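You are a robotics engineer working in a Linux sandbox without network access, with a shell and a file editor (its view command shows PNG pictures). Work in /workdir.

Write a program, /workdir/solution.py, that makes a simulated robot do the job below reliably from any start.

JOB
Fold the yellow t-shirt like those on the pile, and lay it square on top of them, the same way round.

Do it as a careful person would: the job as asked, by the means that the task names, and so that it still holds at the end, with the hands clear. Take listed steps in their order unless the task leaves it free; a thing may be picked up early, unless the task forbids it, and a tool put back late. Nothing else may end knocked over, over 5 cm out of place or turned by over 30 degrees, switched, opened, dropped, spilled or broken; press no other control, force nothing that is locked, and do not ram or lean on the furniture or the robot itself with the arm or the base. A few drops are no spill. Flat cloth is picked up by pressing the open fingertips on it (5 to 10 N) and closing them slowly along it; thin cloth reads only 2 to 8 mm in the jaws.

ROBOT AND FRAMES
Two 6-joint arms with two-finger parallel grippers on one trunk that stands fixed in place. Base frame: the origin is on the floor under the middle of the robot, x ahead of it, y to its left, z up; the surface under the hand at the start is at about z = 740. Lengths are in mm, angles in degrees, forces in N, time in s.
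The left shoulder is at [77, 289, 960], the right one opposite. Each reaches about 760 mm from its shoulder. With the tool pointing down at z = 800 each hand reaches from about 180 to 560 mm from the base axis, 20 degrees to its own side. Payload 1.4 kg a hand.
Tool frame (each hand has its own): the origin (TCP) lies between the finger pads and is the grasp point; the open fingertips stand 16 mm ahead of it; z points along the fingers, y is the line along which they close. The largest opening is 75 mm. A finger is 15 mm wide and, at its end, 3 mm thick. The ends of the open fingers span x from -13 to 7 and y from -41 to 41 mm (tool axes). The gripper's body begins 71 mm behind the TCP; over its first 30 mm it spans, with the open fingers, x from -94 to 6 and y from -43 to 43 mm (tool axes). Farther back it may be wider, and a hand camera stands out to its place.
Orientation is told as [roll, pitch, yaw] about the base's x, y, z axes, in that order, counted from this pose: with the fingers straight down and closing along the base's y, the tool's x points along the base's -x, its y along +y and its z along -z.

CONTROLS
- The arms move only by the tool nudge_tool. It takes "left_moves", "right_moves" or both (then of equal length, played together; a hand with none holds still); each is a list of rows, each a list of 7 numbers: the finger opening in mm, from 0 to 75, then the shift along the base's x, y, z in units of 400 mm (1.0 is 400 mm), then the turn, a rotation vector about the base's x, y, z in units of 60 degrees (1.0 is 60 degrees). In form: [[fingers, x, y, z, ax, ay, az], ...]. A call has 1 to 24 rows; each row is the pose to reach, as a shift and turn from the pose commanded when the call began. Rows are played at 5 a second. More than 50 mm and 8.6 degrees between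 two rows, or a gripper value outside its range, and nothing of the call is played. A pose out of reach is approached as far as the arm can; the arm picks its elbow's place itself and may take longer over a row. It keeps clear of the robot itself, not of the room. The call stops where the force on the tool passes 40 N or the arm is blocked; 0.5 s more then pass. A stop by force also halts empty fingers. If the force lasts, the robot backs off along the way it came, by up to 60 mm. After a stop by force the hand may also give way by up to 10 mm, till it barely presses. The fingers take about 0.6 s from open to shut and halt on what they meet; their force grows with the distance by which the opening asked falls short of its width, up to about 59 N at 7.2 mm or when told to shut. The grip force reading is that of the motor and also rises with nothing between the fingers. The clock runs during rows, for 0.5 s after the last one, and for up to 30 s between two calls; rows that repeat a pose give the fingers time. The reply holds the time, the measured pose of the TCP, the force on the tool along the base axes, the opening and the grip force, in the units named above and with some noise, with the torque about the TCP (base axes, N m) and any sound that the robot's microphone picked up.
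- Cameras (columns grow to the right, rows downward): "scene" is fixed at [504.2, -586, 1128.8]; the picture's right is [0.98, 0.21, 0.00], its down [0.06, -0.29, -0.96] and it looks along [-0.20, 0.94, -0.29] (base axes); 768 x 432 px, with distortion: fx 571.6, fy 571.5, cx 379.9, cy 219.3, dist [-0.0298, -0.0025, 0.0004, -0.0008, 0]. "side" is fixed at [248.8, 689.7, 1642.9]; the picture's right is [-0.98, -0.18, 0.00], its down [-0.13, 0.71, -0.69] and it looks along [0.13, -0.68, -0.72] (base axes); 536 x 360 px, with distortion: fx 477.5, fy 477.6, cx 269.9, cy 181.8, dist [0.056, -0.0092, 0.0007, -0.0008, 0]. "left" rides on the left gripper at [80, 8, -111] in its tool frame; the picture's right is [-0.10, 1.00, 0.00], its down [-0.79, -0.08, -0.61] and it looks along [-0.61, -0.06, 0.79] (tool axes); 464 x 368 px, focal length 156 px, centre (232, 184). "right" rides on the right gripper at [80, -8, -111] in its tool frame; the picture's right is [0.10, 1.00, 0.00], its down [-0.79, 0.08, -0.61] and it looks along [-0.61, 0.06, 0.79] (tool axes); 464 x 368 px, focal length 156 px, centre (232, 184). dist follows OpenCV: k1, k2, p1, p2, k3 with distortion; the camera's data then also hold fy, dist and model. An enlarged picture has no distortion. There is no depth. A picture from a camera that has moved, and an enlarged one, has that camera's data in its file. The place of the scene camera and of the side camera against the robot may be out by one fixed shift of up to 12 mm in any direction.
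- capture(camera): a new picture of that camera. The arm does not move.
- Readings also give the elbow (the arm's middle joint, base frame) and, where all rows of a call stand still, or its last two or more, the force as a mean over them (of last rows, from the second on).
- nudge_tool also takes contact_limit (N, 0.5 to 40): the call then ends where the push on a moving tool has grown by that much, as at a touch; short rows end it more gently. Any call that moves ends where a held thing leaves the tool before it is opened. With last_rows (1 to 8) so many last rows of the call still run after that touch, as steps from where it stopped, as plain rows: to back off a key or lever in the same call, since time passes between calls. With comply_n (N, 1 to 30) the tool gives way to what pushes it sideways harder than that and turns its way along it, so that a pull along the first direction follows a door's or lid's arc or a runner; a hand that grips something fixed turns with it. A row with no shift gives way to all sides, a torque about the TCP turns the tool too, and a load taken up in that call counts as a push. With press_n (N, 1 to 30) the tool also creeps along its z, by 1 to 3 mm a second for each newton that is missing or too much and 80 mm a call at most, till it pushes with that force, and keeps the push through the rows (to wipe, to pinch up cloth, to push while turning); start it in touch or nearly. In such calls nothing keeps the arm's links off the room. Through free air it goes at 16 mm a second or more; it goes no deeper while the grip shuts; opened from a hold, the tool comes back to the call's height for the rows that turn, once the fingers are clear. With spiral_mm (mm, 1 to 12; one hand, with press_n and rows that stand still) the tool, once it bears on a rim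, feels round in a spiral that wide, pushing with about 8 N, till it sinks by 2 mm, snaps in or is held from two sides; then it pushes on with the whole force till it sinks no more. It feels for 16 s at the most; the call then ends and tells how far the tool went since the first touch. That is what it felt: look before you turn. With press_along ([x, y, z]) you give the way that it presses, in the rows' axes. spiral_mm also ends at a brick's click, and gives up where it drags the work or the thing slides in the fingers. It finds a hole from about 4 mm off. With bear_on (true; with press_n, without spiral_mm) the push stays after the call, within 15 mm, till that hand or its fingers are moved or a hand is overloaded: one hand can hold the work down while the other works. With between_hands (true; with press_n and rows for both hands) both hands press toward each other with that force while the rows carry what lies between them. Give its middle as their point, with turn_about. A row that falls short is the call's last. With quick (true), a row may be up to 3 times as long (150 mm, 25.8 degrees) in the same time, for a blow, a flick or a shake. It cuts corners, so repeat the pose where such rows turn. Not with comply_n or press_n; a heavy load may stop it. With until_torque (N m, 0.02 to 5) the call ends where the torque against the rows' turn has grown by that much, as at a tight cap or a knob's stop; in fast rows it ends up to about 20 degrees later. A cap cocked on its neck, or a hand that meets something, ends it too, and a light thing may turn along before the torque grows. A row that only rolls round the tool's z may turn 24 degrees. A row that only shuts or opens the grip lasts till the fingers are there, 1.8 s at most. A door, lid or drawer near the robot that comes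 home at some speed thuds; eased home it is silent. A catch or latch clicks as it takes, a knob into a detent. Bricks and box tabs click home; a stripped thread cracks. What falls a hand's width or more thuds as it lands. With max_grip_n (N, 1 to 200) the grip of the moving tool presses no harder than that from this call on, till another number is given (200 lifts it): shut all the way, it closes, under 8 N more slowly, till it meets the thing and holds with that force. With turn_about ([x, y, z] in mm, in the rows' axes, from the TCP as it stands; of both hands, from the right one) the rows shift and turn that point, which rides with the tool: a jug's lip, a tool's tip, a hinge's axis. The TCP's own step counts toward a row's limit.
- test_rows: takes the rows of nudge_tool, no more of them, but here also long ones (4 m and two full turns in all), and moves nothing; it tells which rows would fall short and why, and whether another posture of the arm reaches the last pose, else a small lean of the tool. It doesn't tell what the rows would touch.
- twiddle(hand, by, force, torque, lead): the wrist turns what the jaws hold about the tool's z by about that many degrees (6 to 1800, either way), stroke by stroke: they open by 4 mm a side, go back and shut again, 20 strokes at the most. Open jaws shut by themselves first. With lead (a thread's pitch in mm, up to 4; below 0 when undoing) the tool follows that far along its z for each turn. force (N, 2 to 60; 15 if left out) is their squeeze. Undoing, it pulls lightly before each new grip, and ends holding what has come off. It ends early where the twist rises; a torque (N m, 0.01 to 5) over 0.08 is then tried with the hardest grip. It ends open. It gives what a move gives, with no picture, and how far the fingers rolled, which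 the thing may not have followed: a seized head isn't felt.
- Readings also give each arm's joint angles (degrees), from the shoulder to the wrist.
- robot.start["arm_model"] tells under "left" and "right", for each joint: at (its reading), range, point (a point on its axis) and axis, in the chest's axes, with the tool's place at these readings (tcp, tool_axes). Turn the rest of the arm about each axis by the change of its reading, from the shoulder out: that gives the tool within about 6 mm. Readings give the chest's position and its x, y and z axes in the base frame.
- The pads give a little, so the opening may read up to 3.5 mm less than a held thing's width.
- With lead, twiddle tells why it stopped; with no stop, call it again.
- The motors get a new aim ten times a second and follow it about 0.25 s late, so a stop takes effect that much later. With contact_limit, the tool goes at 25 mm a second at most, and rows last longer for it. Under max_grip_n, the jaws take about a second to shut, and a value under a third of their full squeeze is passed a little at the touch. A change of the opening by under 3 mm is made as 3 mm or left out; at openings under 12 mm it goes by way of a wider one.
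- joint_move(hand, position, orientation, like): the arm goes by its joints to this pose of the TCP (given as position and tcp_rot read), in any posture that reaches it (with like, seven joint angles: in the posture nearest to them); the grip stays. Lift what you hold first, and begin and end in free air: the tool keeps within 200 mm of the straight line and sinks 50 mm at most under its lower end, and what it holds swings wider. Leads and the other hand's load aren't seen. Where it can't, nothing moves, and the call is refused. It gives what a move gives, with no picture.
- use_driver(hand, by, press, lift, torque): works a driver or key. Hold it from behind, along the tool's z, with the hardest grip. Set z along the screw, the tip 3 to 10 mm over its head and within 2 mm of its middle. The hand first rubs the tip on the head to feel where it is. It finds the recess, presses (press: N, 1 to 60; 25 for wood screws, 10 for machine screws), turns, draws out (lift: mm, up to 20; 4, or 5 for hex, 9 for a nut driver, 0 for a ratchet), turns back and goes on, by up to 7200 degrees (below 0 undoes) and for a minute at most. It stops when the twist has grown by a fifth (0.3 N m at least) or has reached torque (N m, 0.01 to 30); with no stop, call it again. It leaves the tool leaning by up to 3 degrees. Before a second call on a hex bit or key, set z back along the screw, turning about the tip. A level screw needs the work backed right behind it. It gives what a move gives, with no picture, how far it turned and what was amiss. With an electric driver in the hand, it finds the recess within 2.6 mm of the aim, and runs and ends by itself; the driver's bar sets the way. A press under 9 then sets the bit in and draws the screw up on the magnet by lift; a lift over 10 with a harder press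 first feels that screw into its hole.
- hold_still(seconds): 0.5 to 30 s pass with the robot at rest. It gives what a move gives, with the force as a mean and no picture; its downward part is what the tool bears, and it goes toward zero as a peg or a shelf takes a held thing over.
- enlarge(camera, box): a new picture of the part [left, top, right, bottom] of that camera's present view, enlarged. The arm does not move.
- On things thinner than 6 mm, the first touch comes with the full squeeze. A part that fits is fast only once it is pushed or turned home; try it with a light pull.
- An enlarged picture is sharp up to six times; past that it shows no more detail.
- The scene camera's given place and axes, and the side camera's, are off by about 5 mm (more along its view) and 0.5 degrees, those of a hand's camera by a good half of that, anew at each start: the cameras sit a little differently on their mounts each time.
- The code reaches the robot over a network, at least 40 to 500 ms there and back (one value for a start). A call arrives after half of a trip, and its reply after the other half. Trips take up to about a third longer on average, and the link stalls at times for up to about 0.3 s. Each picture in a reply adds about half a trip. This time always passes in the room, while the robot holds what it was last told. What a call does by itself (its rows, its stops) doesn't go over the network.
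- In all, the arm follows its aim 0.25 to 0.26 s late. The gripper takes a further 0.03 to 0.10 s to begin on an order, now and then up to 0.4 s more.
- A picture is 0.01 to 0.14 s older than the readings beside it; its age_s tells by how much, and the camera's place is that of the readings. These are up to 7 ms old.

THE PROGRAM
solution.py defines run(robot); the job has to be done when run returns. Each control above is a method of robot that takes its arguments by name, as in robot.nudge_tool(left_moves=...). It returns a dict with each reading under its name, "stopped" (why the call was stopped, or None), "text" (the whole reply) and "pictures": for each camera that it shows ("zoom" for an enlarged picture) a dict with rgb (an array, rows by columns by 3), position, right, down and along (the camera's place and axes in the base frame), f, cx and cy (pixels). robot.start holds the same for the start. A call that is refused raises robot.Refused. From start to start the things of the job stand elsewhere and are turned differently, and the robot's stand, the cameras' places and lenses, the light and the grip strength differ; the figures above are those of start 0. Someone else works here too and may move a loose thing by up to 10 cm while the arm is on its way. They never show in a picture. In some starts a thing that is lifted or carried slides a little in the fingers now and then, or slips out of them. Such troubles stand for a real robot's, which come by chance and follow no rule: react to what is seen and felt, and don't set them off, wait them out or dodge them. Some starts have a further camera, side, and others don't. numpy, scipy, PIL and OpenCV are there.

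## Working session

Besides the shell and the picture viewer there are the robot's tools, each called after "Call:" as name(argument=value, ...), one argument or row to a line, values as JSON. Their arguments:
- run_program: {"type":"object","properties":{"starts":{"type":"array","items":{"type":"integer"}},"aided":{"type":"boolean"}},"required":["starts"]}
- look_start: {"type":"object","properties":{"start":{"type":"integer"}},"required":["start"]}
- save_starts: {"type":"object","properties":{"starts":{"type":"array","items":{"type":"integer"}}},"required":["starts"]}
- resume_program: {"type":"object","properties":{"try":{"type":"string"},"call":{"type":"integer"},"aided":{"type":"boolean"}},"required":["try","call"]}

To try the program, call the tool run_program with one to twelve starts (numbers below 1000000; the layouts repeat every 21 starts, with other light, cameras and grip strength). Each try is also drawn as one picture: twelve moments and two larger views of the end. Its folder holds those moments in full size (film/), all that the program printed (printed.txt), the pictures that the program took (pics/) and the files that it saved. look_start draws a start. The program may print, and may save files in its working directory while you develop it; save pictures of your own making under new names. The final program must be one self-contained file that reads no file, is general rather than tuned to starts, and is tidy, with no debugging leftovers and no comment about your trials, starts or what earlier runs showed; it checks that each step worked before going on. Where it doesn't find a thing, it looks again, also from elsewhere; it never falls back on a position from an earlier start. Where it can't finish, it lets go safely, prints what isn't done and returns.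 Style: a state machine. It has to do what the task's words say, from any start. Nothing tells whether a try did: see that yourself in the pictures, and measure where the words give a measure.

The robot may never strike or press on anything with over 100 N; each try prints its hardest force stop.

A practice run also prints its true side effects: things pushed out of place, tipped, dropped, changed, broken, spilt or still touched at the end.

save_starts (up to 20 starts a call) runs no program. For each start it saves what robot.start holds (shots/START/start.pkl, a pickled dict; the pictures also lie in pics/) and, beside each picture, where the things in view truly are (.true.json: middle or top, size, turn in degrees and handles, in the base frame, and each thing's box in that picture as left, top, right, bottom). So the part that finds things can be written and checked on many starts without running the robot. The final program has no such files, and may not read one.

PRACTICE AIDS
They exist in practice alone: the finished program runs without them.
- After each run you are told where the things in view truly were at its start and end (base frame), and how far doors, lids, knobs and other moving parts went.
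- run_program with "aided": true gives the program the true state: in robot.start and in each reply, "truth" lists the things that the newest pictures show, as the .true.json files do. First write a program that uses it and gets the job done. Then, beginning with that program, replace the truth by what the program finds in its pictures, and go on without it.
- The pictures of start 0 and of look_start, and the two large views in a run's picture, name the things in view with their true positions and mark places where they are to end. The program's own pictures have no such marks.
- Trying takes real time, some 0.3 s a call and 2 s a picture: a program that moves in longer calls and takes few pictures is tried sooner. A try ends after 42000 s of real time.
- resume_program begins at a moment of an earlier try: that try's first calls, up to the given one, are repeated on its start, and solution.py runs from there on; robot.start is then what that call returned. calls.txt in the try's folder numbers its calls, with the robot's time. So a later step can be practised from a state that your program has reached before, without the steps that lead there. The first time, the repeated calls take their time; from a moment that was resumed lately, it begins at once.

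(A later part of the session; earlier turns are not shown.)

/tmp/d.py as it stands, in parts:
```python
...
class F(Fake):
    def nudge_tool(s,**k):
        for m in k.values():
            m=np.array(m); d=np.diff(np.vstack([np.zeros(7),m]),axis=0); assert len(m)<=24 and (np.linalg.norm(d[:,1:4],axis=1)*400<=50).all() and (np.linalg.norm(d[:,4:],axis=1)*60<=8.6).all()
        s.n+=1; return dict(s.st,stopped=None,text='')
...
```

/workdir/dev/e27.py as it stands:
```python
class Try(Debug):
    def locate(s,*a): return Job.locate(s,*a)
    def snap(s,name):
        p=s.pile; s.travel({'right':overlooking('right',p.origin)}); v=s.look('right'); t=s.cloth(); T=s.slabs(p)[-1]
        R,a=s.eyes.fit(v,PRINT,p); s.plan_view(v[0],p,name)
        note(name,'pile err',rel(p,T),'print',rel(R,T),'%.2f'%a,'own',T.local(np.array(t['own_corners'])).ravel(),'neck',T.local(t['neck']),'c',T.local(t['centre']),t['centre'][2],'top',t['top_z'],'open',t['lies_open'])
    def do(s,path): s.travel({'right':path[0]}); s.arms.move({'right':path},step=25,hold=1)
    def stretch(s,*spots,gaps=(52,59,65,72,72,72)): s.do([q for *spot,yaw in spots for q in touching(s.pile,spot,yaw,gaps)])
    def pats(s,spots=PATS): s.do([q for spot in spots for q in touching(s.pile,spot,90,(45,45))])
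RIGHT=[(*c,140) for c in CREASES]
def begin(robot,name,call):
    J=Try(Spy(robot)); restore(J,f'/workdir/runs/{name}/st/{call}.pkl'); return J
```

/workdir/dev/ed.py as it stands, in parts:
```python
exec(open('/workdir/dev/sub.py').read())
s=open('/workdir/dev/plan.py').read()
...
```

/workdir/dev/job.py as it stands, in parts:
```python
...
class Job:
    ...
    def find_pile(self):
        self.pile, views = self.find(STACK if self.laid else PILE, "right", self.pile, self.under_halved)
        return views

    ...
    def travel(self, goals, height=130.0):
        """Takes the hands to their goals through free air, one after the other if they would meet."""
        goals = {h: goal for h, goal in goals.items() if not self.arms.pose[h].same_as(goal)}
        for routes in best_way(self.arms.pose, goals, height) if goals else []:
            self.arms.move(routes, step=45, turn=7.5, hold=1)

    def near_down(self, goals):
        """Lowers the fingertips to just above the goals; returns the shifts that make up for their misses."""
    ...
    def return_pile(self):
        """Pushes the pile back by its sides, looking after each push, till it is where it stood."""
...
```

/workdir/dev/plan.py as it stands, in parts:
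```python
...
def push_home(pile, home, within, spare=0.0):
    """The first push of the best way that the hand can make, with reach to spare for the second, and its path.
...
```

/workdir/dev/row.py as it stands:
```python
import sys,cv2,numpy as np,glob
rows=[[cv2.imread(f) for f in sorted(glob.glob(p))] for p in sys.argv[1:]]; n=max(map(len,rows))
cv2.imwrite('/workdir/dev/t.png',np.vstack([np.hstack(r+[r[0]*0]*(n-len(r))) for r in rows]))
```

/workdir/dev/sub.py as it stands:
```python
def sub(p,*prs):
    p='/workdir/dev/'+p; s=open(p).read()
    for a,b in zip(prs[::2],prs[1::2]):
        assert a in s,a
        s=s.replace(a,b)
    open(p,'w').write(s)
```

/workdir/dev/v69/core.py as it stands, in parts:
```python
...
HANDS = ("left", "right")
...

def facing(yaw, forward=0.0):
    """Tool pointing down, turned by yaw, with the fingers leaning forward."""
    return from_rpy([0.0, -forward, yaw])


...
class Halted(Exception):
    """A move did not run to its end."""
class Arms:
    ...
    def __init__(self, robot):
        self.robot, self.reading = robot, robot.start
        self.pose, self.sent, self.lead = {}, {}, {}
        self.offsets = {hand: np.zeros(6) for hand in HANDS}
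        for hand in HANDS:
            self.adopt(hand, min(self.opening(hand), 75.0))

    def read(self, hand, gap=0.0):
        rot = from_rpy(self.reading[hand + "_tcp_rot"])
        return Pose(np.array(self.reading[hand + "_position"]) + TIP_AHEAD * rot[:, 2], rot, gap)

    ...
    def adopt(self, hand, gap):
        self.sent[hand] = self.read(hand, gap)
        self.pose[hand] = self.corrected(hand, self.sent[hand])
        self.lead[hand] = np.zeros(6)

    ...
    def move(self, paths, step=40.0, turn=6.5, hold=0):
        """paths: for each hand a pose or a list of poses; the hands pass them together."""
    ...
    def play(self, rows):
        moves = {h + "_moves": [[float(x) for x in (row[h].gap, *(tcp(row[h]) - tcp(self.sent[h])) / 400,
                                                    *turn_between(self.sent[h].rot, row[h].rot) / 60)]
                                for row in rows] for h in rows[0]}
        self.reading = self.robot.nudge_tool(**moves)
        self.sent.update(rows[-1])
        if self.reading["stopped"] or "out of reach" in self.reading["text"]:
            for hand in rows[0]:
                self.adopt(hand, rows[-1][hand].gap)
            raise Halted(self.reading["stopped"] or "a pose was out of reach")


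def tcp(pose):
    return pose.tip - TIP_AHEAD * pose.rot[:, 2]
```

```bash
cd /workdir && cp dev/v62/solution.py solution.py; for d in $(ls -d runs/* | tail -2); do cat $d/log.txt $d/printed.txt | sed 's/array//g' | cut -c1-420; done
```

```text
fresh ('left', ([-4.1,  3.6, -2.5]), ([ 0.6,  0.8, -0.1])) ('right', ([-2.2, -2.3, -2.2]), ([-0.5,  0.2,  0.4]))
fresh ('left', ([-5.3,  3.4, -1.8]), ([ 0.6,  1. , -0.1])) ('right', ([-2.5, -2.4, -2.4]), ([-0.6,  0.4,  0.4]))
before 9.3 ('left', 'read-sent', ([1.4, 0.1, 7.8]), 'F', [-1.0, 0.3, 2.7]) ('right', 'read-sent', ([1.1, 4.3, 7.8]), 'F', [-0.8, 0.9, 1.9]) None
anchored left 10.1 ('left', 'read-sent', ([2.3, 0.5, 6.9]), 'F', [-1.0, -0.7, 3.3]) ('right', 'read-sent', ([2. , 4.6, 7.6]), 'F', [0.3, -0.7, 3.4]) None
['chest axes: [[1.0, 0.0, 0.0], [0.0, 1.0, 0.0], [0.0, 0.0, 1.0]]']
anchored right 10.9 ('left', 'read-sent', ([2.3, 0.5, 6.8]), 'F', [0.1, -0.6, 2.6]) ('right', 'read-sent', ([2. , 4.3, 7.6]), 'F', [0.8, 0.7, 2.9]) None
['chest axes: [[1.0, 0.0, 0.0], [0.0, 1.0, 0.0], [0.0, 0.0, 1.0]]']
anchored ('left', ([-4.1,  3.7, -2.3]), ([ 0.6,  0.8, -0.1])) ('right', ([-2.8, -2.7, -2.7]), ([-0.6,  0.4,  0.3]))
anchored ('left', ([-4.8,  3.4, -2. ]), ([ 0.7,  0.8, -0.2])) ('right', ([-2.7, -2.9, -3.4]), ([-0.5,  0.2,  0.3]))
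- pressed #13 t=19.6 w32 | l [330.5 398.  741. ] e[-4.8  0.8 -1. ] F[ 0.6  2.1 11.1] g39.3 | r [ 328.6 -191.6  741.8] e[-5.  -4.  -0.1] F[-4.3 -1.8 12.6] g40.0
pressed 19.6 ('left', 'read-sent', ([ 2.9,  4.2, 15.4]), 'F', [0.6, 2.1, 11.1]) ('right', 'read-sent', ([ 1.4,  3.6, 17.1]), 'F', [-4.3, -1.8, 12.6]) None
STOP 14 ["left joints allow a turn about the tool's z of: [100.0, -140.0]", 'stops so far: 1, the hardest at 50 N', 'stopped in row 5 (left hand): the force on the tool passed its limit at 50 N (the readings are from after the stop); the commanded pose is now the measured one'] ('left', [329.4, 398.1, 755.9], [5.5, 1.0, 4.9], [-16.9, 34.9, 0.0, 115.7, 33.2, 91.1, -16.7]) 12
stopped 21.0 ('left', 'read-sent', ([ 3.2,  5.1, 15.8]), 'F', [5.5, 1.0, 4.9]) ('right', 'read-sent', ([ 1. ,  4.2, 18.2]), 'F', [0.6, 0.0, 4.0]) stopped in row 5 (left hand): the force on the tool passed its limit at 50 N (the readings are from after the stop); the commanded pose is now the measured one
after stop ('left', ([-5.9, -2.9, -8.1]), ([-0.5, -0.1, -0.4])) ('right', ([-1.7, -0.2, -2.8]), ([-0. ,  0.6, -0.4]))
after stop ('left', ([-5.7, -2.7, -8.1]), ([-0.6, -0. , -0.4])) ('right', ([-2.1, -0.4, -3.7]), ([-0. ,  0.5, -0.4]))
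anchored left 27.9 ('left', 'read-sent', ([-0.9, -0.7,  1.3]), 'F', [-5.1, -3.3, 0.8]) ('right', 'read-sent', ([ 4.2, -0.3,  6. ]), 'F', [0.6, 1.1, 3.2]) None
['stops so far: 1, the hardest at 50 N']
anchored right 28.7 ('left', 'read-sent', ([-1. , -0.8,  1.2]), 'F', [-5.7, -2.9, 0.5]) ('right', 'read-sent', ([ 4. , -0.1,  6. ]), 'F', [0.5, -0.1, 2.7]) None
['stops so far: 1, the hardest at 50 N']
anchored ('left', ([-2.9, -1.7, -2.4]), ([-0.7,  0.5, -0.4])) ('right', ([-2.6, -0.1, -2.9]), ([ 0.1,  0.6, -0.5]))
anchored ('left', ([-2.4, -1.7, -2.6]), ([-0.7,  0.5, -0.4])) ('right', ([-2.9, -0.6, -1.7]), ([ 0.1,  0.7, -0.5]))
- pressed #26 t=37.4 w56 | r [ 327.6 -189.7  742.1] e[-4.9  0.6  0.5] F[ 0.9  2.1 12.4] g40.0
pressed 37.4 ('left', 'read-sent', ([3.2, 0.5, 7. ]), 'F', [0.1, -0.9, 2.1]) ('right', 'read-sent', ([ 7.2,  5.2, 18.2]), 'F', [0.9, 2.1, 12.4]) None
STOP 27 ['left hand out of reach, approached as far as the arm can: row 8 (row 8: joint 4 at its end (1 is at the shoulder); short by 28.0 mm and 0.0 degrees)', "left joints allow a turn about the tool's z of: [100.0, -130.0]", 'stops so far: 1, the hardest at 50 N'] ('left', [466.1, 403.0, 950.2], [-6.8, -1.3, -1.8], [-13.0, 46.3, 0.0, 46.4, 86.6, 89.3, -14.1]) 13
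far 39.5 ('left', 'read-sent', ([141.8,   5. , 115.2]), 'F', [-6.8, -1.3, -1.8]) ('right', 'read-sent', ([ 7.2,  5.2, 18.1]), 'F', [1.3, 1.7, 13.6]) None
['chest axes: [[1.0, 0.0, 0.0001], [0.0, 1.0, -0.0001], [-0.0001, 0.0001, 1.0]]', 'stops so far: 1, the hardest at 50 N']
after far ('left', ([-5.9, -5.1, -7.1]), ([-0.6,  2.4,  0.2])) ('right', ([-2.4,  0.5, -1.9]), ([ 0.3,  0.7, -0.5]))
after far ('left', ([-6.2, -4.9, -6.5]), ([-0.5,  2.4,  0.1])) ('right', ([-2.5,  0.3, -2.1]), ([ 0.4,  0.5, -0.6]))
fresh ('left', ([-3.5,  0.4, -3.3]), ([-0.4,  0.5, -0.1])) ('right', ([-3.1, -1.2, -2.5]), ([-0.6,  0.5, -0.5]))
fresh ('left', ([-2.7,  0.4, -4.5]), ([-0.4,  0.6, -0.1])) ('right', ([-2.9,  0.1, -3.8]), ([-0.5,  0.2, -0.3]))
before 9.5 ('left', 'read-sent', ([2.2, 2.4, 5.6]), 'F', [0.7, 0.2, 2.6]) ('right', 'read-sent', ([2. , 2.2, 6.4]), 'F', [0.5, -0.9, 2.2]) None
anchored left 10.3 ('left', 'read-sent', ([3.1, 2.8, 5.5]), 'F', [1.3, 0.9, 2.4]) ('right', 'read-sent', ([2.9, 2.6, 6.2]), 'F', [0.6, -0.6, 3.2]) None
['chest axes: [[1.0, 0.0, 0.0], [0.0, 1.0, 0.0], [0.0, 0.0, 1.0]]']
anchored right 11.2 ('left', 'read-sent', ([3. , 2.7, 5.5]), 'F', [1.7, 0.5, 2.6]) ('right', 'read-sent', ([2.8, 2.4, 6.1]), 'F', [1.2, 0.3, 2.1]) None
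['chest axes: [[1.0, 0.0, 0.0], [0.0, 1.0, 0.0], [0.0, 0.0, 1.0]]']
anchored ('left', ([-2.8,  0.9, -3. ]), ([-0.4,  0.5, -0.1])) ('right', ([-2.5, -0.1, -3.1]), ([-0.6,  0.3, -0.3]))
anchored ('left', ([-3.7,  0.9, -3.8]), ([-0.5,  0.6,  0. ])) ('right', ([-3. , -1.2, -2.8]), ([-0.6,  0.3, -0.5]))
- pressed #13 t=20.4 w36 | l [328.1 399.8 740.8] e[-4.9  0.5 -1.4] F[-2.5  0.6 11.1] g39.9 | r [ 328.9 -190.2  742. ] e[-4.6 -0.8 -0.9] F[-1.3  0.7 11.1] g40.3
pressed 20.4 ('left', 'read-sent', ([ 2.8,  7.5, 15.6]), 'F', [-2.5, 0.6, 11.1]) ('right', 'read-sent', ([ 2.6,  4.7, 16.3]), 'F', [-1.3, 0.7, 11.1]) None
STOP 14 ["left joints allow a turn about the tool's z of: [100.0, -140.0]", 'stops so far: 1, the hardest at 50 N', 'stopped in row 5 (left hand): the force on the tool passed its limit at 50 N (the readings are from after the stop); the commanded pose is now the measured one'] ('left', [326.3, 400.9, 756.2], [5.5, 0.9, 4.4], [-17.5, 34.7, 0.0, 116.1, 33.1, 90.9, -17.5]) 12
stopped 21.9 ('left', 'read-sent', ([ 2.5,  9.3, 16.4]), 'F', [5.5, 0.9, 4.4]) ('right', 'read-sent', ([ 2. ,  5.4, 17.2]), 'F', [-0.6, 0.2, 3.1]) stopped in row 5 (left hand): the force on the tool passed its limit at 50 N (the readings are from after the stop); the commanded pose is now the measured one
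after stop ('left', ([-5.2, -2.4, -8.6]), ([-0.8,  0.1, -0.4])) ('right', ([-3.6, -0.9, -3.5]), ([-0. ,  0.5,  0.3]))
after stop ('left', ([-5.2, -2.5, -8.8]), ([-0.8, -0.1, -0.4])) ('right', ([-2.4, -0.6, -3.1]), ([0.1, 0.3, 0.3]))
anchored left 29.3 ('left', 'read-sent', ([-0.5,  0.4,  1.2]), 'F', [-4.9, -2.0, 0.2]) ('right', 'read-sent', ([4. , 1.1, 6.6]), 'F', [0.3, 1.0, 2.6]) None
['stops so far: 1, the hardest at 50 N']
anchored right 30.2 ('left', 'read-sent', ([-1.3, -0.3,  1.1]), 'F', [-6.0, -1.9, 0.5]) ('right', 'read-sent', ([3.9, 1.1, 6.5]), 'F', [-0.2, 1.0, 2.3]) None
['stops so far: 1, the hardest at 50 N']
anchored ('left', ([-2. , -2.4, -3.4]), ([-0.9,  0.5, -0.6])) ('right', ([-2.8, -1.3, -1.1]), ([-0. ,  0.4,  0.5]))
anchored ('left', ([-2.9, -2. , -2.6]), ([-0.7,  0.1, -0.5])) ('right', ([-3. , -1.1, -1.5]), ([0.1, 0.4, 0.5]))
- pressed #26 t=39.4 w65 | r [ 327.9 -190.4  741.9] e[-6.3 -1.5 -0.3] F[-2.2  0.4 12.8] g40.3
pressed 39.4 ('left', 'read-sent', ([1.3, 0.5, 6.4]), 'F', [-0.8, -0.1, 2.1]) ('right', 'read-sent', ([ 1.5,  2.4, 16.5]), 'F', [-2.2, 0.4, 12.8]) None
STOP 27 ['left hand out of reach, approached as far as the arm can: row 7 (row 7: joint 4 at its end (1 is at the shoulder); short by 4.0 mm and 0.0 degrees)', "left joints allow a turn about the tool's z of: [100.0, -130.0]", 'stops so far: 1, the hardest at 50 N'] ('left', [464.5, 400.8, 948.3], [-6.0, -0.5, -1.6], [-12.9, 46.7, 0.0, 46.2, 87.2, 89.2, -13.8]) 13
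far 41.7 ('left', 'read-sent', ([139.7,   3.6, 113.3]), 'F', [-6.0, -0.5, -1.6]) ('right', 'read-sent', ([ 1.6,  2.4, 16.4]), 'F', [-3.6, 0.7, 12.1]) None
['chest axes: [[1.0, 0.0, 0.0001], [0.0, 1.0, -0.0001], [-0.0001, 0.0001, 1.0]]', 'stops so far: 1, the hardest at 50 N']
after far ('left', ([-4.5, -2.3, -6.6]), ([-0.4,  1.7,  0.2])) ('right', ([-3.6, -1. , -3. ]), ([0.1, 0.6, 0.5]))
after far ('left', ([-4.4, -1.9, -7.9]), ([-0.3,  1.6,  0.1])) ('right', ([-1.7, -0.2, -2.9]), ([0.2, 0.5, 0.5]))
```

```bash
cd /workdir && export OMP_NUM_THREADS=1 OPENBLAS_NUM_THREADS=1; python3 - <<'E'
exec(open('/workdir/dev/sub.py').read())
sub('core.py',
'''def facing(yaw, forward=0.0):''','''def to_rpy(rot):
    return Rotation.from_matrix(rot @ np.diag([-1.0, 1.0, -1.0])).as_euler("xyz", degrees=True)


def facing(yaw, forward=0.0):''',
'''        self.pose, self.sent, self.lead = {}, {}, {}
''','''        self.pose, self.sent, self.lead, self.adrift = {}, {}, {}, []
''',
'''        self.reading = self.robot.nudge_tool(**moves)
        self.sent.update(rows[-1])
        if self.reading["stopped"] or "out of reach" in self.reading["text"]:
            for hand in rows[0]:
                self.adopt(hand, rows[-1][hand].gap)
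            raise Halted(self.reading["stopped"] or "a pose was out of reach")
''','''        self.reading = self.robot.nudge_tool(**moves)
        self.sent.update(rows[-1])
        self.check(list(moves_of))

    def check(self, moved):
        """A stop puts the commands of both hands near their readings; a pose out of reach, of those that moved."""
        if self.reading["stopped"] or "out of reach" in self.reading["text"]:
            for hand in HANDS if self.reading["stopped"] else moved:
                self.adopt(hand, self.sent[hand].gap)
            self.adrift = list(HANDS)
            raise Halted(self.reading["stopped"] or "a pose was out of reach")

    def anchor(self):
        """Rows are relative, so a halt leaves the commands a little unsure; an absolute move settles them."""
        while self.adrift:
            hand = self.adrift.pop()
            with suppress(self.robot.Refused):
                self.reading = self.robot.joint_move(hand=hand, position=tcp(self.sent[hand]).tolist(),
                                                     orientation=to_rpy(self.sent[hand].rot).tolist(),
                                                     like=list(self.reading[hand + "_joint angles"]))
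                self.check([hand])
'''.replace('list(moves_of)','rows[0]'))
sub('job.py','''            self.arms.move(routes, step=45, turn=7.5, hold=1)
''','''            self.arms.move(routes, step=45, turn=7.5, hold=1)
        self.arms.anchor()
''')
E
python3 dev/state.py 069_start94502 069_start94500
cat > dev/go.py <<'E'
def run(robot):
    J=begin(robot,'069_start94502',CALL)
    J.snap('a'); J.stretch(*RIGHT); J.snap('b'); J.pats(); J.snap('c')
    J.find_pile(); push,path=push_home(J.pile,J.home,2.6,spare=20) or push_home(J.pile,J.home,2.6); J.return_pile(); J.find_pile(); J.snap('d')
E
sed -i 's/^RIGHT=.*/RIGHT=[(*c,y) for c,y in CREASES[:3]]/' dev/e27.py; cut -c1-60 runs/069_start94502/calls.txt | sed -n 36,70p | tr '\n' ';'
```

```text
/workdir/runs/069_start94502 survey:1 grip_shirt:4 find:16 find:18 draw_pile:20 find:26 draw_pile:28 find:34 draw_pile:36 find:42 find:44 grip_halved:46 smooth:62 find:71 find:73 return_pile:75 find:80 return_pile:82 find:86 park:88 of 88
/workdir/runs/069_start94500 survey:1 grip_shirt:4 find:16 find:18 draw_pile:20 find:26 draw_pile:28 find:34 draw_pile:36 find:42 find:44 grip_halved:46 smooth:62 find:71 find:73 return_pile:75 find:79 return_pile:81 find:85 park:87 of 87
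36 87.4 s nudge_tool;37 87.6 s capture;38 89.5 s nudge_tool;39 91.4 s nudge_tool;40 93.7 s nudge_tool;41 95.1 s nudge_tool;42 99.4 s nudge_tool;43 99.7 s capture;44 103.1 s nudge_tool;45 103.3 s capture;46 109.7 s nudge_tool;47 110.0 s capture;48 110.4 s capture;49 112.7 s nudge_tool;50 115.1 s nudge_tool;51 120.8 s nudge_tool;52 122.5 s nudge_tool;53 127.4 s nudge_tool;54 131.2 s nudge_tool;55 136.1 s nudge_tool;56 139.9 s nudge_tool;57 144.1 s nudge_tool;58 148.8 s nudge_tool;59 153.3 s nudge_tool;60 159.5 s nudge_tool;61 161.2 s nudge_tool;62 166.4 s nudge_tool;63 173.7 s nudge_tool;64 180.1 s nudge_tool;65 185.7 s nudge_tool;66 191.2 s nudge_tool;67 196.8 s nudge_tool;68 202.3 s nudge_tool;69 207.9 s nudge_tool;70 212.5 s nudge_tool;
```

```bash
cd /workdir && sed -i 's/CALL/62/' dev/go.py && dev/mk.sh dev/core.py dev/see.py dev/plan.py dev/job.py dev/dbg.py dev/e27.py dev/go.py
```

```text
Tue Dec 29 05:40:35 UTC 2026
```

Call:
resume_program(
  try="069_start94502",
  call=62,
  aided=true,
)

```text
start 94502: the program ran to its end; ended at 255 s after 28 calls; force stops 0; side effects: none; picture: runs/073_start94502/film.png
truly, at the start (base frame, mm): yellow t-shirt middle [509.0, 69.0, 742.0], its own corners (two of the hem, then the upper outer ends) [[323.0, 285.0, 742.0], [245.0, -38.0, 742.0], [562.0, -203.0, 743.0], [679.0, 288.0, 743.0]], the middle of its top edge [706.0, 22.0, 742.0], 100% lying open; folded yellow t-shirt middle [335.0, -360.0, 771.0], turned -66.0 degrees; folded yellow t-shirt middle [332.0, -359.0, 750.0], turned -68.0 degrees
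truly, at the end (base frame, mm): yellow t-shirt middle [338.0, -356.0, 793.0], its own corners (two of the hem, then the upper outer ends) [[410.0, -359.0, 783.0], [454.0, -382.0, 783.0], [364.0, -318.0, 795.0], [317.0, -397.0, 782.0]], the middle of its top edge [452.0, -333.0, 786.0], 28% lying open; folded yellow t-shirt middle [347.0, -353.0, 771.0], turned -84.0 degrees; folded yellow t-shirt middle [348.0, -346.0, 750.0], turned -86.0 degrees
```

```bash
cd /workdir && cp dev/v62/solution.py solution.py; d=$(ls -d runs/* | tail -1); cat $d/log.txt $d/printed.txt; python3 dev/row.py "$d/?.png"
```

```text
a pile err (1 0 0) print (4 7 4) 0.78 own [ 61. -14. 101. -39.  21.  32. -37. -41.] neck [96.  0.] c [-12.  -3.] 798.0 top 834.0 open 0.25
b pile err (1 0 0) print (8 6 5) 0.93 own [ 61. -13. 104. -41.  21.  33. -35. -41.] neck [104.   9.] c [-10.  -3.] 796.0 top 833.0 open 0.27
c pile err (1 0 0) print (6 7 4) 1.00 own [ 61. -13. 103. -40.  21.  33. -35. -41.] neck [105.  10.] c [-10.  -2.] 793.0 top 817.0 open 0.28
push push_home 270/160/72 0.0s
== return_pile
push push_home 270/160/72 0.0s
d pile err (-1 -5 0) print (7 1 4) 0.97 own [ 62. -13. 103. -40.  21.  33. -34. -41.] neck [107.   9.] c [-9. -2.] 793.0 top 818.0 open 0.28
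```

View /workdir/dev/t.png

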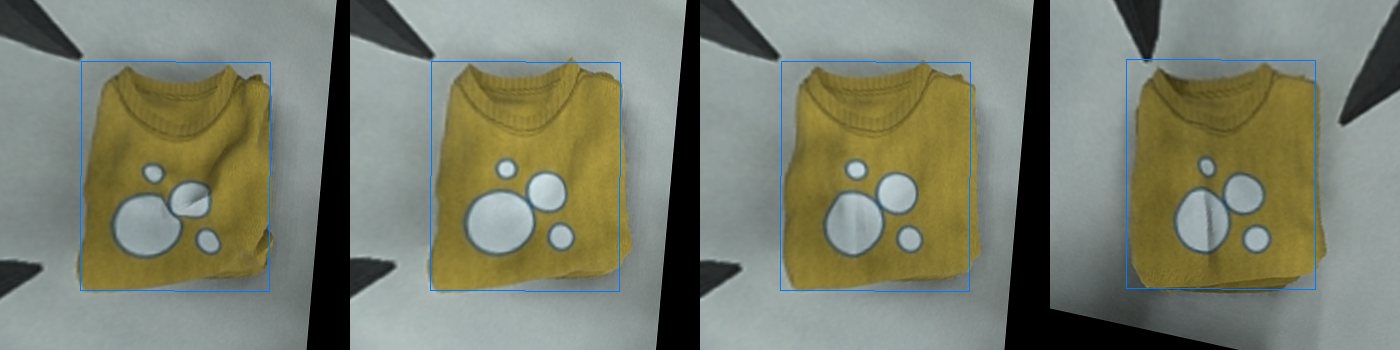

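```bash
cd /workdir && ls runs/*_start*/film -d | awk -F'start' '{split($2,a,"/"); if (a[1]%21==0) print}' | tr '\n' ' '; ls runs/069_start94500/film runs/062_start73500/film; grep -h -E "^(ST|RAW|ON) " runs/035_*/log.txt | cut -c1-260; for d in runs/035_*; do echo $d $(head -1 $d/log.txt); done | tr '\n' ' '
```

```text
runs/004_start0/film runs/005_start0/film runs/006_start0/film runs/007_start0/film runs/008_start0/film runs/009_start0/film runs/010_start0/film runs/011_start0/film runs/014_start0/film runs/015_start105/film runs/016_start0/film runs/017_start0/film runs/018_start0/film runs/019_start0/film runs/020_start0/film runs/021_start0/film runs/022_start0/film runs/023_start0/film runs/024_start0/film runs/027_start0/film runs/028_start0/film runs/029_start2100/film runs/033_start4200/film runs/036_start8400/film runs/039_start8400/film runs/044_start8400/film runs/062_start73500/film runs/069_start94500/film runs/062_start73500/film:
00_0s.png
01_25s.png
02_38s.png
03_58s.png
04_69s.png
05_85s.png
06_101s.png
07_125s.png
08_142s.png
09_178s.png
10_200s.png
11_232s.png

runs/069_start94500/film:
00_0s.png
01_25s.png
02_38s.png
03_59s.png
04_76s.png
05_87s.png
06_112s.png
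07_126s.png
08_151s.png
09_185s.png
10_212s.png
11_238s.png
ST a L [-145.   -3.  336.] R [-11.   6. 343.] hemL [ 32. -10. 101.] slvL [-40.  20.  26.] neck [ 39.  11. 277.] c [-67.   9. 237.] hemR [ 32. -10. 297.] slvR [-41. -19. 215.]
RAW pile err (1 -1 -1) stack (-1 -4 0) print (0 7 -3) 0.85 over 4 own [ 77. -21.  82. -35.  15.  40. -13. -65.] cor [  89.  -89.  104.   75. -107.   89. -111.  -88.] neck [98. -4.] c [-13.  -2.] 793.0 top 817.0 open 0.27
ON pile err (1 -1 -1) stack (-2 -7 -2) print (2 6 -4) 0.93 over 6 own [ 77. -21.  83. -36.  15.  40. -13. -65.] cor [  90.  -92.  105.   76. -107.   89. -112.  -88.] neck [99. -3.] c [-12.  -3.] 792.0 top 811.0 open 0.27
ST a L [-140.    4.  340.] R [ -7.  10. 344.] hemL [ 32.   0. 104.] slvL [-57.  35.  29.] neck [ 33.  12. 276.] c [-67.  14. 241.] hemR [ 41.  -5. 295.] slvR [-33. -21. 220.]
RAW pile err (2 2 0) stack (-4 2 -2) print (-6 13 1) 0.80 over 6 own [ 71. -24.  92. -31.  19.  38. -30. -65.] cor [  90.  -85.  102.   64. -110.   95. -108.  -84.] neck [89. -0.] c [-17.  -1.] 794.0 top 823.0 open 0.26
ON pile err (1 2 0) stack (-1 -1 -1) print (-7 12 1) 0.89 over 6 own [ 71. -24.  93. -32.  19.  38. -31. -66.] cor [  93.  -90.  102.   67. -111.   92. -109.  -87.] neck [92.  3.] c [-17.  -2.] 792.0 top 814.0 open 0.27
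ST a L [-138.    4.  337.] R [ -4.  13. 343.] hemL [31.  3. 92.] slvL [-58.  40.  26.] neck [ 37.  20. 272.] c [-67.  17. 239.] hemR [ 28.   6. 305.] slvR [-35. -15. 225.]
RAW pile err (2 6 0) stack (-2 5 -1) print (-6 21 1) 0.85 over 12 own [ 64. -23.  90. -33.   9.  30. -21. -50.] cor [  93.  -81.   92.   87. -109.  101. -106.  -83.] neck [91.  7.] c [-17.   4.] 794.0 top 820.0 open 0.28
ON pile err (2 6 0) stack (-2 3 0) print (-4 22 2) 0.92 over 8 own [ 64. -23.  90. -33.   9.  30. -21. -50.] cor [  95.  -84.   92.   90. -109.  101. -106.  -86.] neck [92. 10.] c [-17.   4.] 792.0 top 815.0 open 0.28
ST a L [-138.    7.  341.] R [ -9.  13. 344.] hemL [ 41.   4. 112.] slvL [-33.  23.  39.] neck [ 44.  17. 294.] c [-61.  14. 245.] hemR [ 44.  -8. 309.] slvR [-28. -14. 212.]
RAW pile err (3 6 -0) stack (4 5 -1) print (1 5 -2) 0.87 over 4 own [ 91.  11.  96. -32.  25.  48.  19. -48.] cor [  86.  -91.   95.   92. -109.   79. -107.  -86.] neck [100.  -8.] c [-9.  2.] 794.0 top 821.0 open 0.26
ON pile err (3 6 -0) stack (4 5 0) print (1 7 -2) 0.95 over 2 own [ 91.  11.  96. -32.  25.  48.  19. -48.] cor [  89.  -95.   93.   93. -107.   81. -107.  -87.] neck [101.  -6.] c [-8.  2.] 793.0 top 814.0 open 0.28
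ST a L [-147.    1.  337.] R [-10.   9. 344.] hemL [26. 14. 99.] slvL [-63.  46.  32.] neck [ 31.  28. 276.] c [-69.  11. 240.] hemR [ 21.   1. 312.] slvR [-33. -13. 220.]
RAW pile err (-1 5 -1) stack (-8 4 -1) print (-12 13 3) 0.84 over 14 own [ 66. -16.  75. -42.  15.  39. -27. -49.] cor [  71.  -93.   93.   76. -111.   92. -114.  -82.] neck [91.  9.] c [-19.   1.] 795.0 top 822.0 open 0.26
ON pile err (-1 5 -1) stack (-10 3 -1) print (-11 12 1) 0.92 over 10 own [ 66. -16.  77. -42.  16.  39. -27. -49.] cor [  73.  -96.  103.   65. -110.   95. -115.  -82.] neck [92. 10.] c [-18.   1.] 793.0 top 811.0 open 0.27
ST a L [-142.    0.  340.] R [ -6.   6. 342.] hemL [ 47.  -1. 108.] slvL [-42.  50.  31.] neck [ 39.  22. 282.] c [-58.  14. 240.] hemR [ 40.  -1. 304.] slvR [-23. -27. 211.]
RAW pile err (0 1 -0) stack (1 1 -2) print (-5 9 2) 0.68 over 6 own [ 96.  -2.  90. -40.  27.  42. -10. -41.] cor [ 81. -91. 113.  76. -95. 102. -95. -85.] neck [96.  3.] c [-8.  5.] 795.0 top 823.0 open 0.27
ON pile err (0 1 -0) stack (2 1 -2) print (-5 10 0) 0.80 over 6 own [ 96.  -2.  89. -40.  27.  42. -10. -41.] cor [ 81. -97. 114.  78. -95. 104. -97. -85.] neck [97.  5.] c [-8.  5.] 793.0 top 813.0 open 0.28
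ST a L [-144.   -2.  338.] R [-10.  10. 345.] hemL [28. -0. 97.] slvL [-52.  40.  28.] neck [ 38.  20. 274.] c [-64.  16. 239.] hemR [ 20.  11. 303.] slvR [-24. -29. 223.]
RAW pile err (0 -0 -0) stack (-2 -1 0) print (-3 9 4) 0.84 over 4 own [ 68. -23.  86. -37.  21.  34. -23. -59.] cor [  80.  -92.   96.   80. -108.   85.  -98.  -87.] neck [97.  6.] c [-13.  -1.] 795.0 top 829.0 open 0.26
ON pile err (0 -0 -0) stack (-3 -5 1) print (-2 7 2) 0.92 over 4 own [ 68. -23.  87. -36.  20.  35. -23. -59.] cor [  83.  -97.  101.   78. -107.   88. -102.  -84.] neck [99.  7.] c [-13.  -1.] 792.0 top 816.0 open 0.28
ST a L [-136.    1.  339.] R [ -9.  15. 349.] hemL [ 46.  -8. 117.] slvL [-19.  23.  32.] neck [ 46.  14. 290.] c [-55.  15. 241.] hemR [ 44.  -1. 304.] slvR [-19. -18. 218.]
RAW pile err (2 2 0) stack (-2 3 -2) print (-1 12 -3) 0.82 over 4 own [ 74. -11.  90. -20.  25.  45.  -0. -59.] cor [  82.  -90.   97.   84.  -96.   97. -104.  -84.] neck [97. -3.] c [-12.   3.] 795.0 top 823.0 open 0.26
ON pile err (2 2 0) stack (1 1 -2) print (2 13 -2) 0.94 over 4 own [ 74. -11.  89. -19.  24.  45.  -0. -59.] cor [  87.  -95.  102.   82.  -97.   99. -107.  -84.] neck [100.   1.] c [-12.   3.] 792.0 top 814.0 open 0.27
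ST a L [-140.    5.  340.] R [ -4.   9. 345.] hemL [ 52.  -8. 112.] slvL [-8. 42. 34.] neck [ 41.  18. 293.] c [-55.  16. 240.] hemR [ 48.  -4. 308.] slvR [-39. -13. 217.]
RAW pile err (3 1 -0) stack (0 -1 -0) print (2 10 -4) 0.81 over 2 own [ 82. -21.  96. -39.   6.  36.  22. -45.] cor [  91.  -84.  105.   80. -107.   61. -110.  -87.] neck [ 91. -15.] c [-9. -2.] 796.0 top 827.0 open 0.25
ON pile err (3 1 -0) stack (1 -3 -0) print (5 3 -7) 0.79 over 4 own [ 82. -20.  96. -38.   6.  36.  22. -45.] cor [  87.  -93.  104.   87. -107.   61. -110.  -88.] neck [ 96. -11.] c [-8. -1.] 794.0 top 817.0 open 0.27
ST a L [-142.    7.  339.] R [ -9.  10. 345.] hemL [ 30.   9. 105.] slvL [-35.  42.  35.] neck [ 42.  17. 287.] c [-64.  16. 242.] hemR [ 30.   7. 296.] slvR [-39. -16. 207.]
RAW pile err (0 4 -1) stack (-4 3 -2) print (-5 12 -3) 0.88 over 10 own [ 68.  -2.  80. -21.   6.  56.  -8. -44.] cor [  86.  -84.   92.   87. -109.   94. -107.  -82.] neck [94. -9.] c [-17.   5.] 794.0 top 825.0 open 0.27
ON pile err (0 4 -1) stack (-4 1 -1) print (-4 10 -2) 0.96 over 8 own [ 68.  -2.  77. -17.   6.  56.  -8. -44.] cor [  88.  -87.   96.   85. -109.   93. -104.  -93.] neck [97. -5.] c [-17.   5.] 792.0 top 814.0 open 0.28
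ST a L [-147.   -9.  339.] R [-14.   4. 345.] hemL [ 34. -18.  99.] slvL [-38.  29.  26.] neck [ 37.  10. 280.] c [-64.   6. 238.] hemR [ 28. -16. 295.] slvR [-34. -39. 223.]
RAW pile err (-0 2 1) stack (-3 -1 -1) print (-8 8 -0) 0.82 over 8 own [ 63. -18.  93. -23.  19.  26. -19. -47.] cor [  77.  -93.   96.   79. -116.   91. -111.  -82.] neck [97. -1.] c [-16.   1.] 795.0 top 819.0 open 0.28
ON pile err (-0 2 1) stack (-4 -4 -3) print (-7 9 -1) 0.93 over 6 own [ 62. -16.  91. -21.  19.  27. -19. -47.] cor [  83.  -94.   95.   80. -117.   92. -113.  -82.] neck [97.  2.] c [-17.   1.] 793.0 top 812.0 open 0.28
ST a L [-142.   -2.  340.] R [-10.   8. 347.] hemL [ 42.  -9. 105.] slvL [-28.  34.  37.] neck [ 39.  14. 291.] c [-58.  11. 244.] hemR [ 46. -10. 331.] slvR [-30. -31. 223.]
RAW pile err (2 -1 -0) stack (2 -2 -2) print (1 14 2) 0.80 over 4 own [ 79. -13. 103. -58.  26.  31. -11. -40.] cor [  97.  -93.  104.   73. -109.   86.  -94.  -86.] neck [97. -5.] c [-8.  0.] 796.0 top 824.0 open 0.26
ON pile err (2 -1 -0) stack (3 -4 -1) print (1 11 -1) 0.88 over 4 own [ 78. -12. 104. -59.  26.  31. -11. -40.] cor [  95.  -99.  104.   76. -108.   88.  -92.  -88.] neck [100.  -0.] c [-7.  1.] 794.0 top 817.0 open 0.27
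runs/035_start6301 1 runs/035_start6302 2 runs/035_start6303 3 runs/035_start6304 4 runs/035_start6305 5 runs/035_start6306 6 runs/035_start6307 7 runs/035_start6308 8 runs/035_start6309 9 runs/035_start6312 12 runs/035_start6313 13 runs/035_start6319 19 
```

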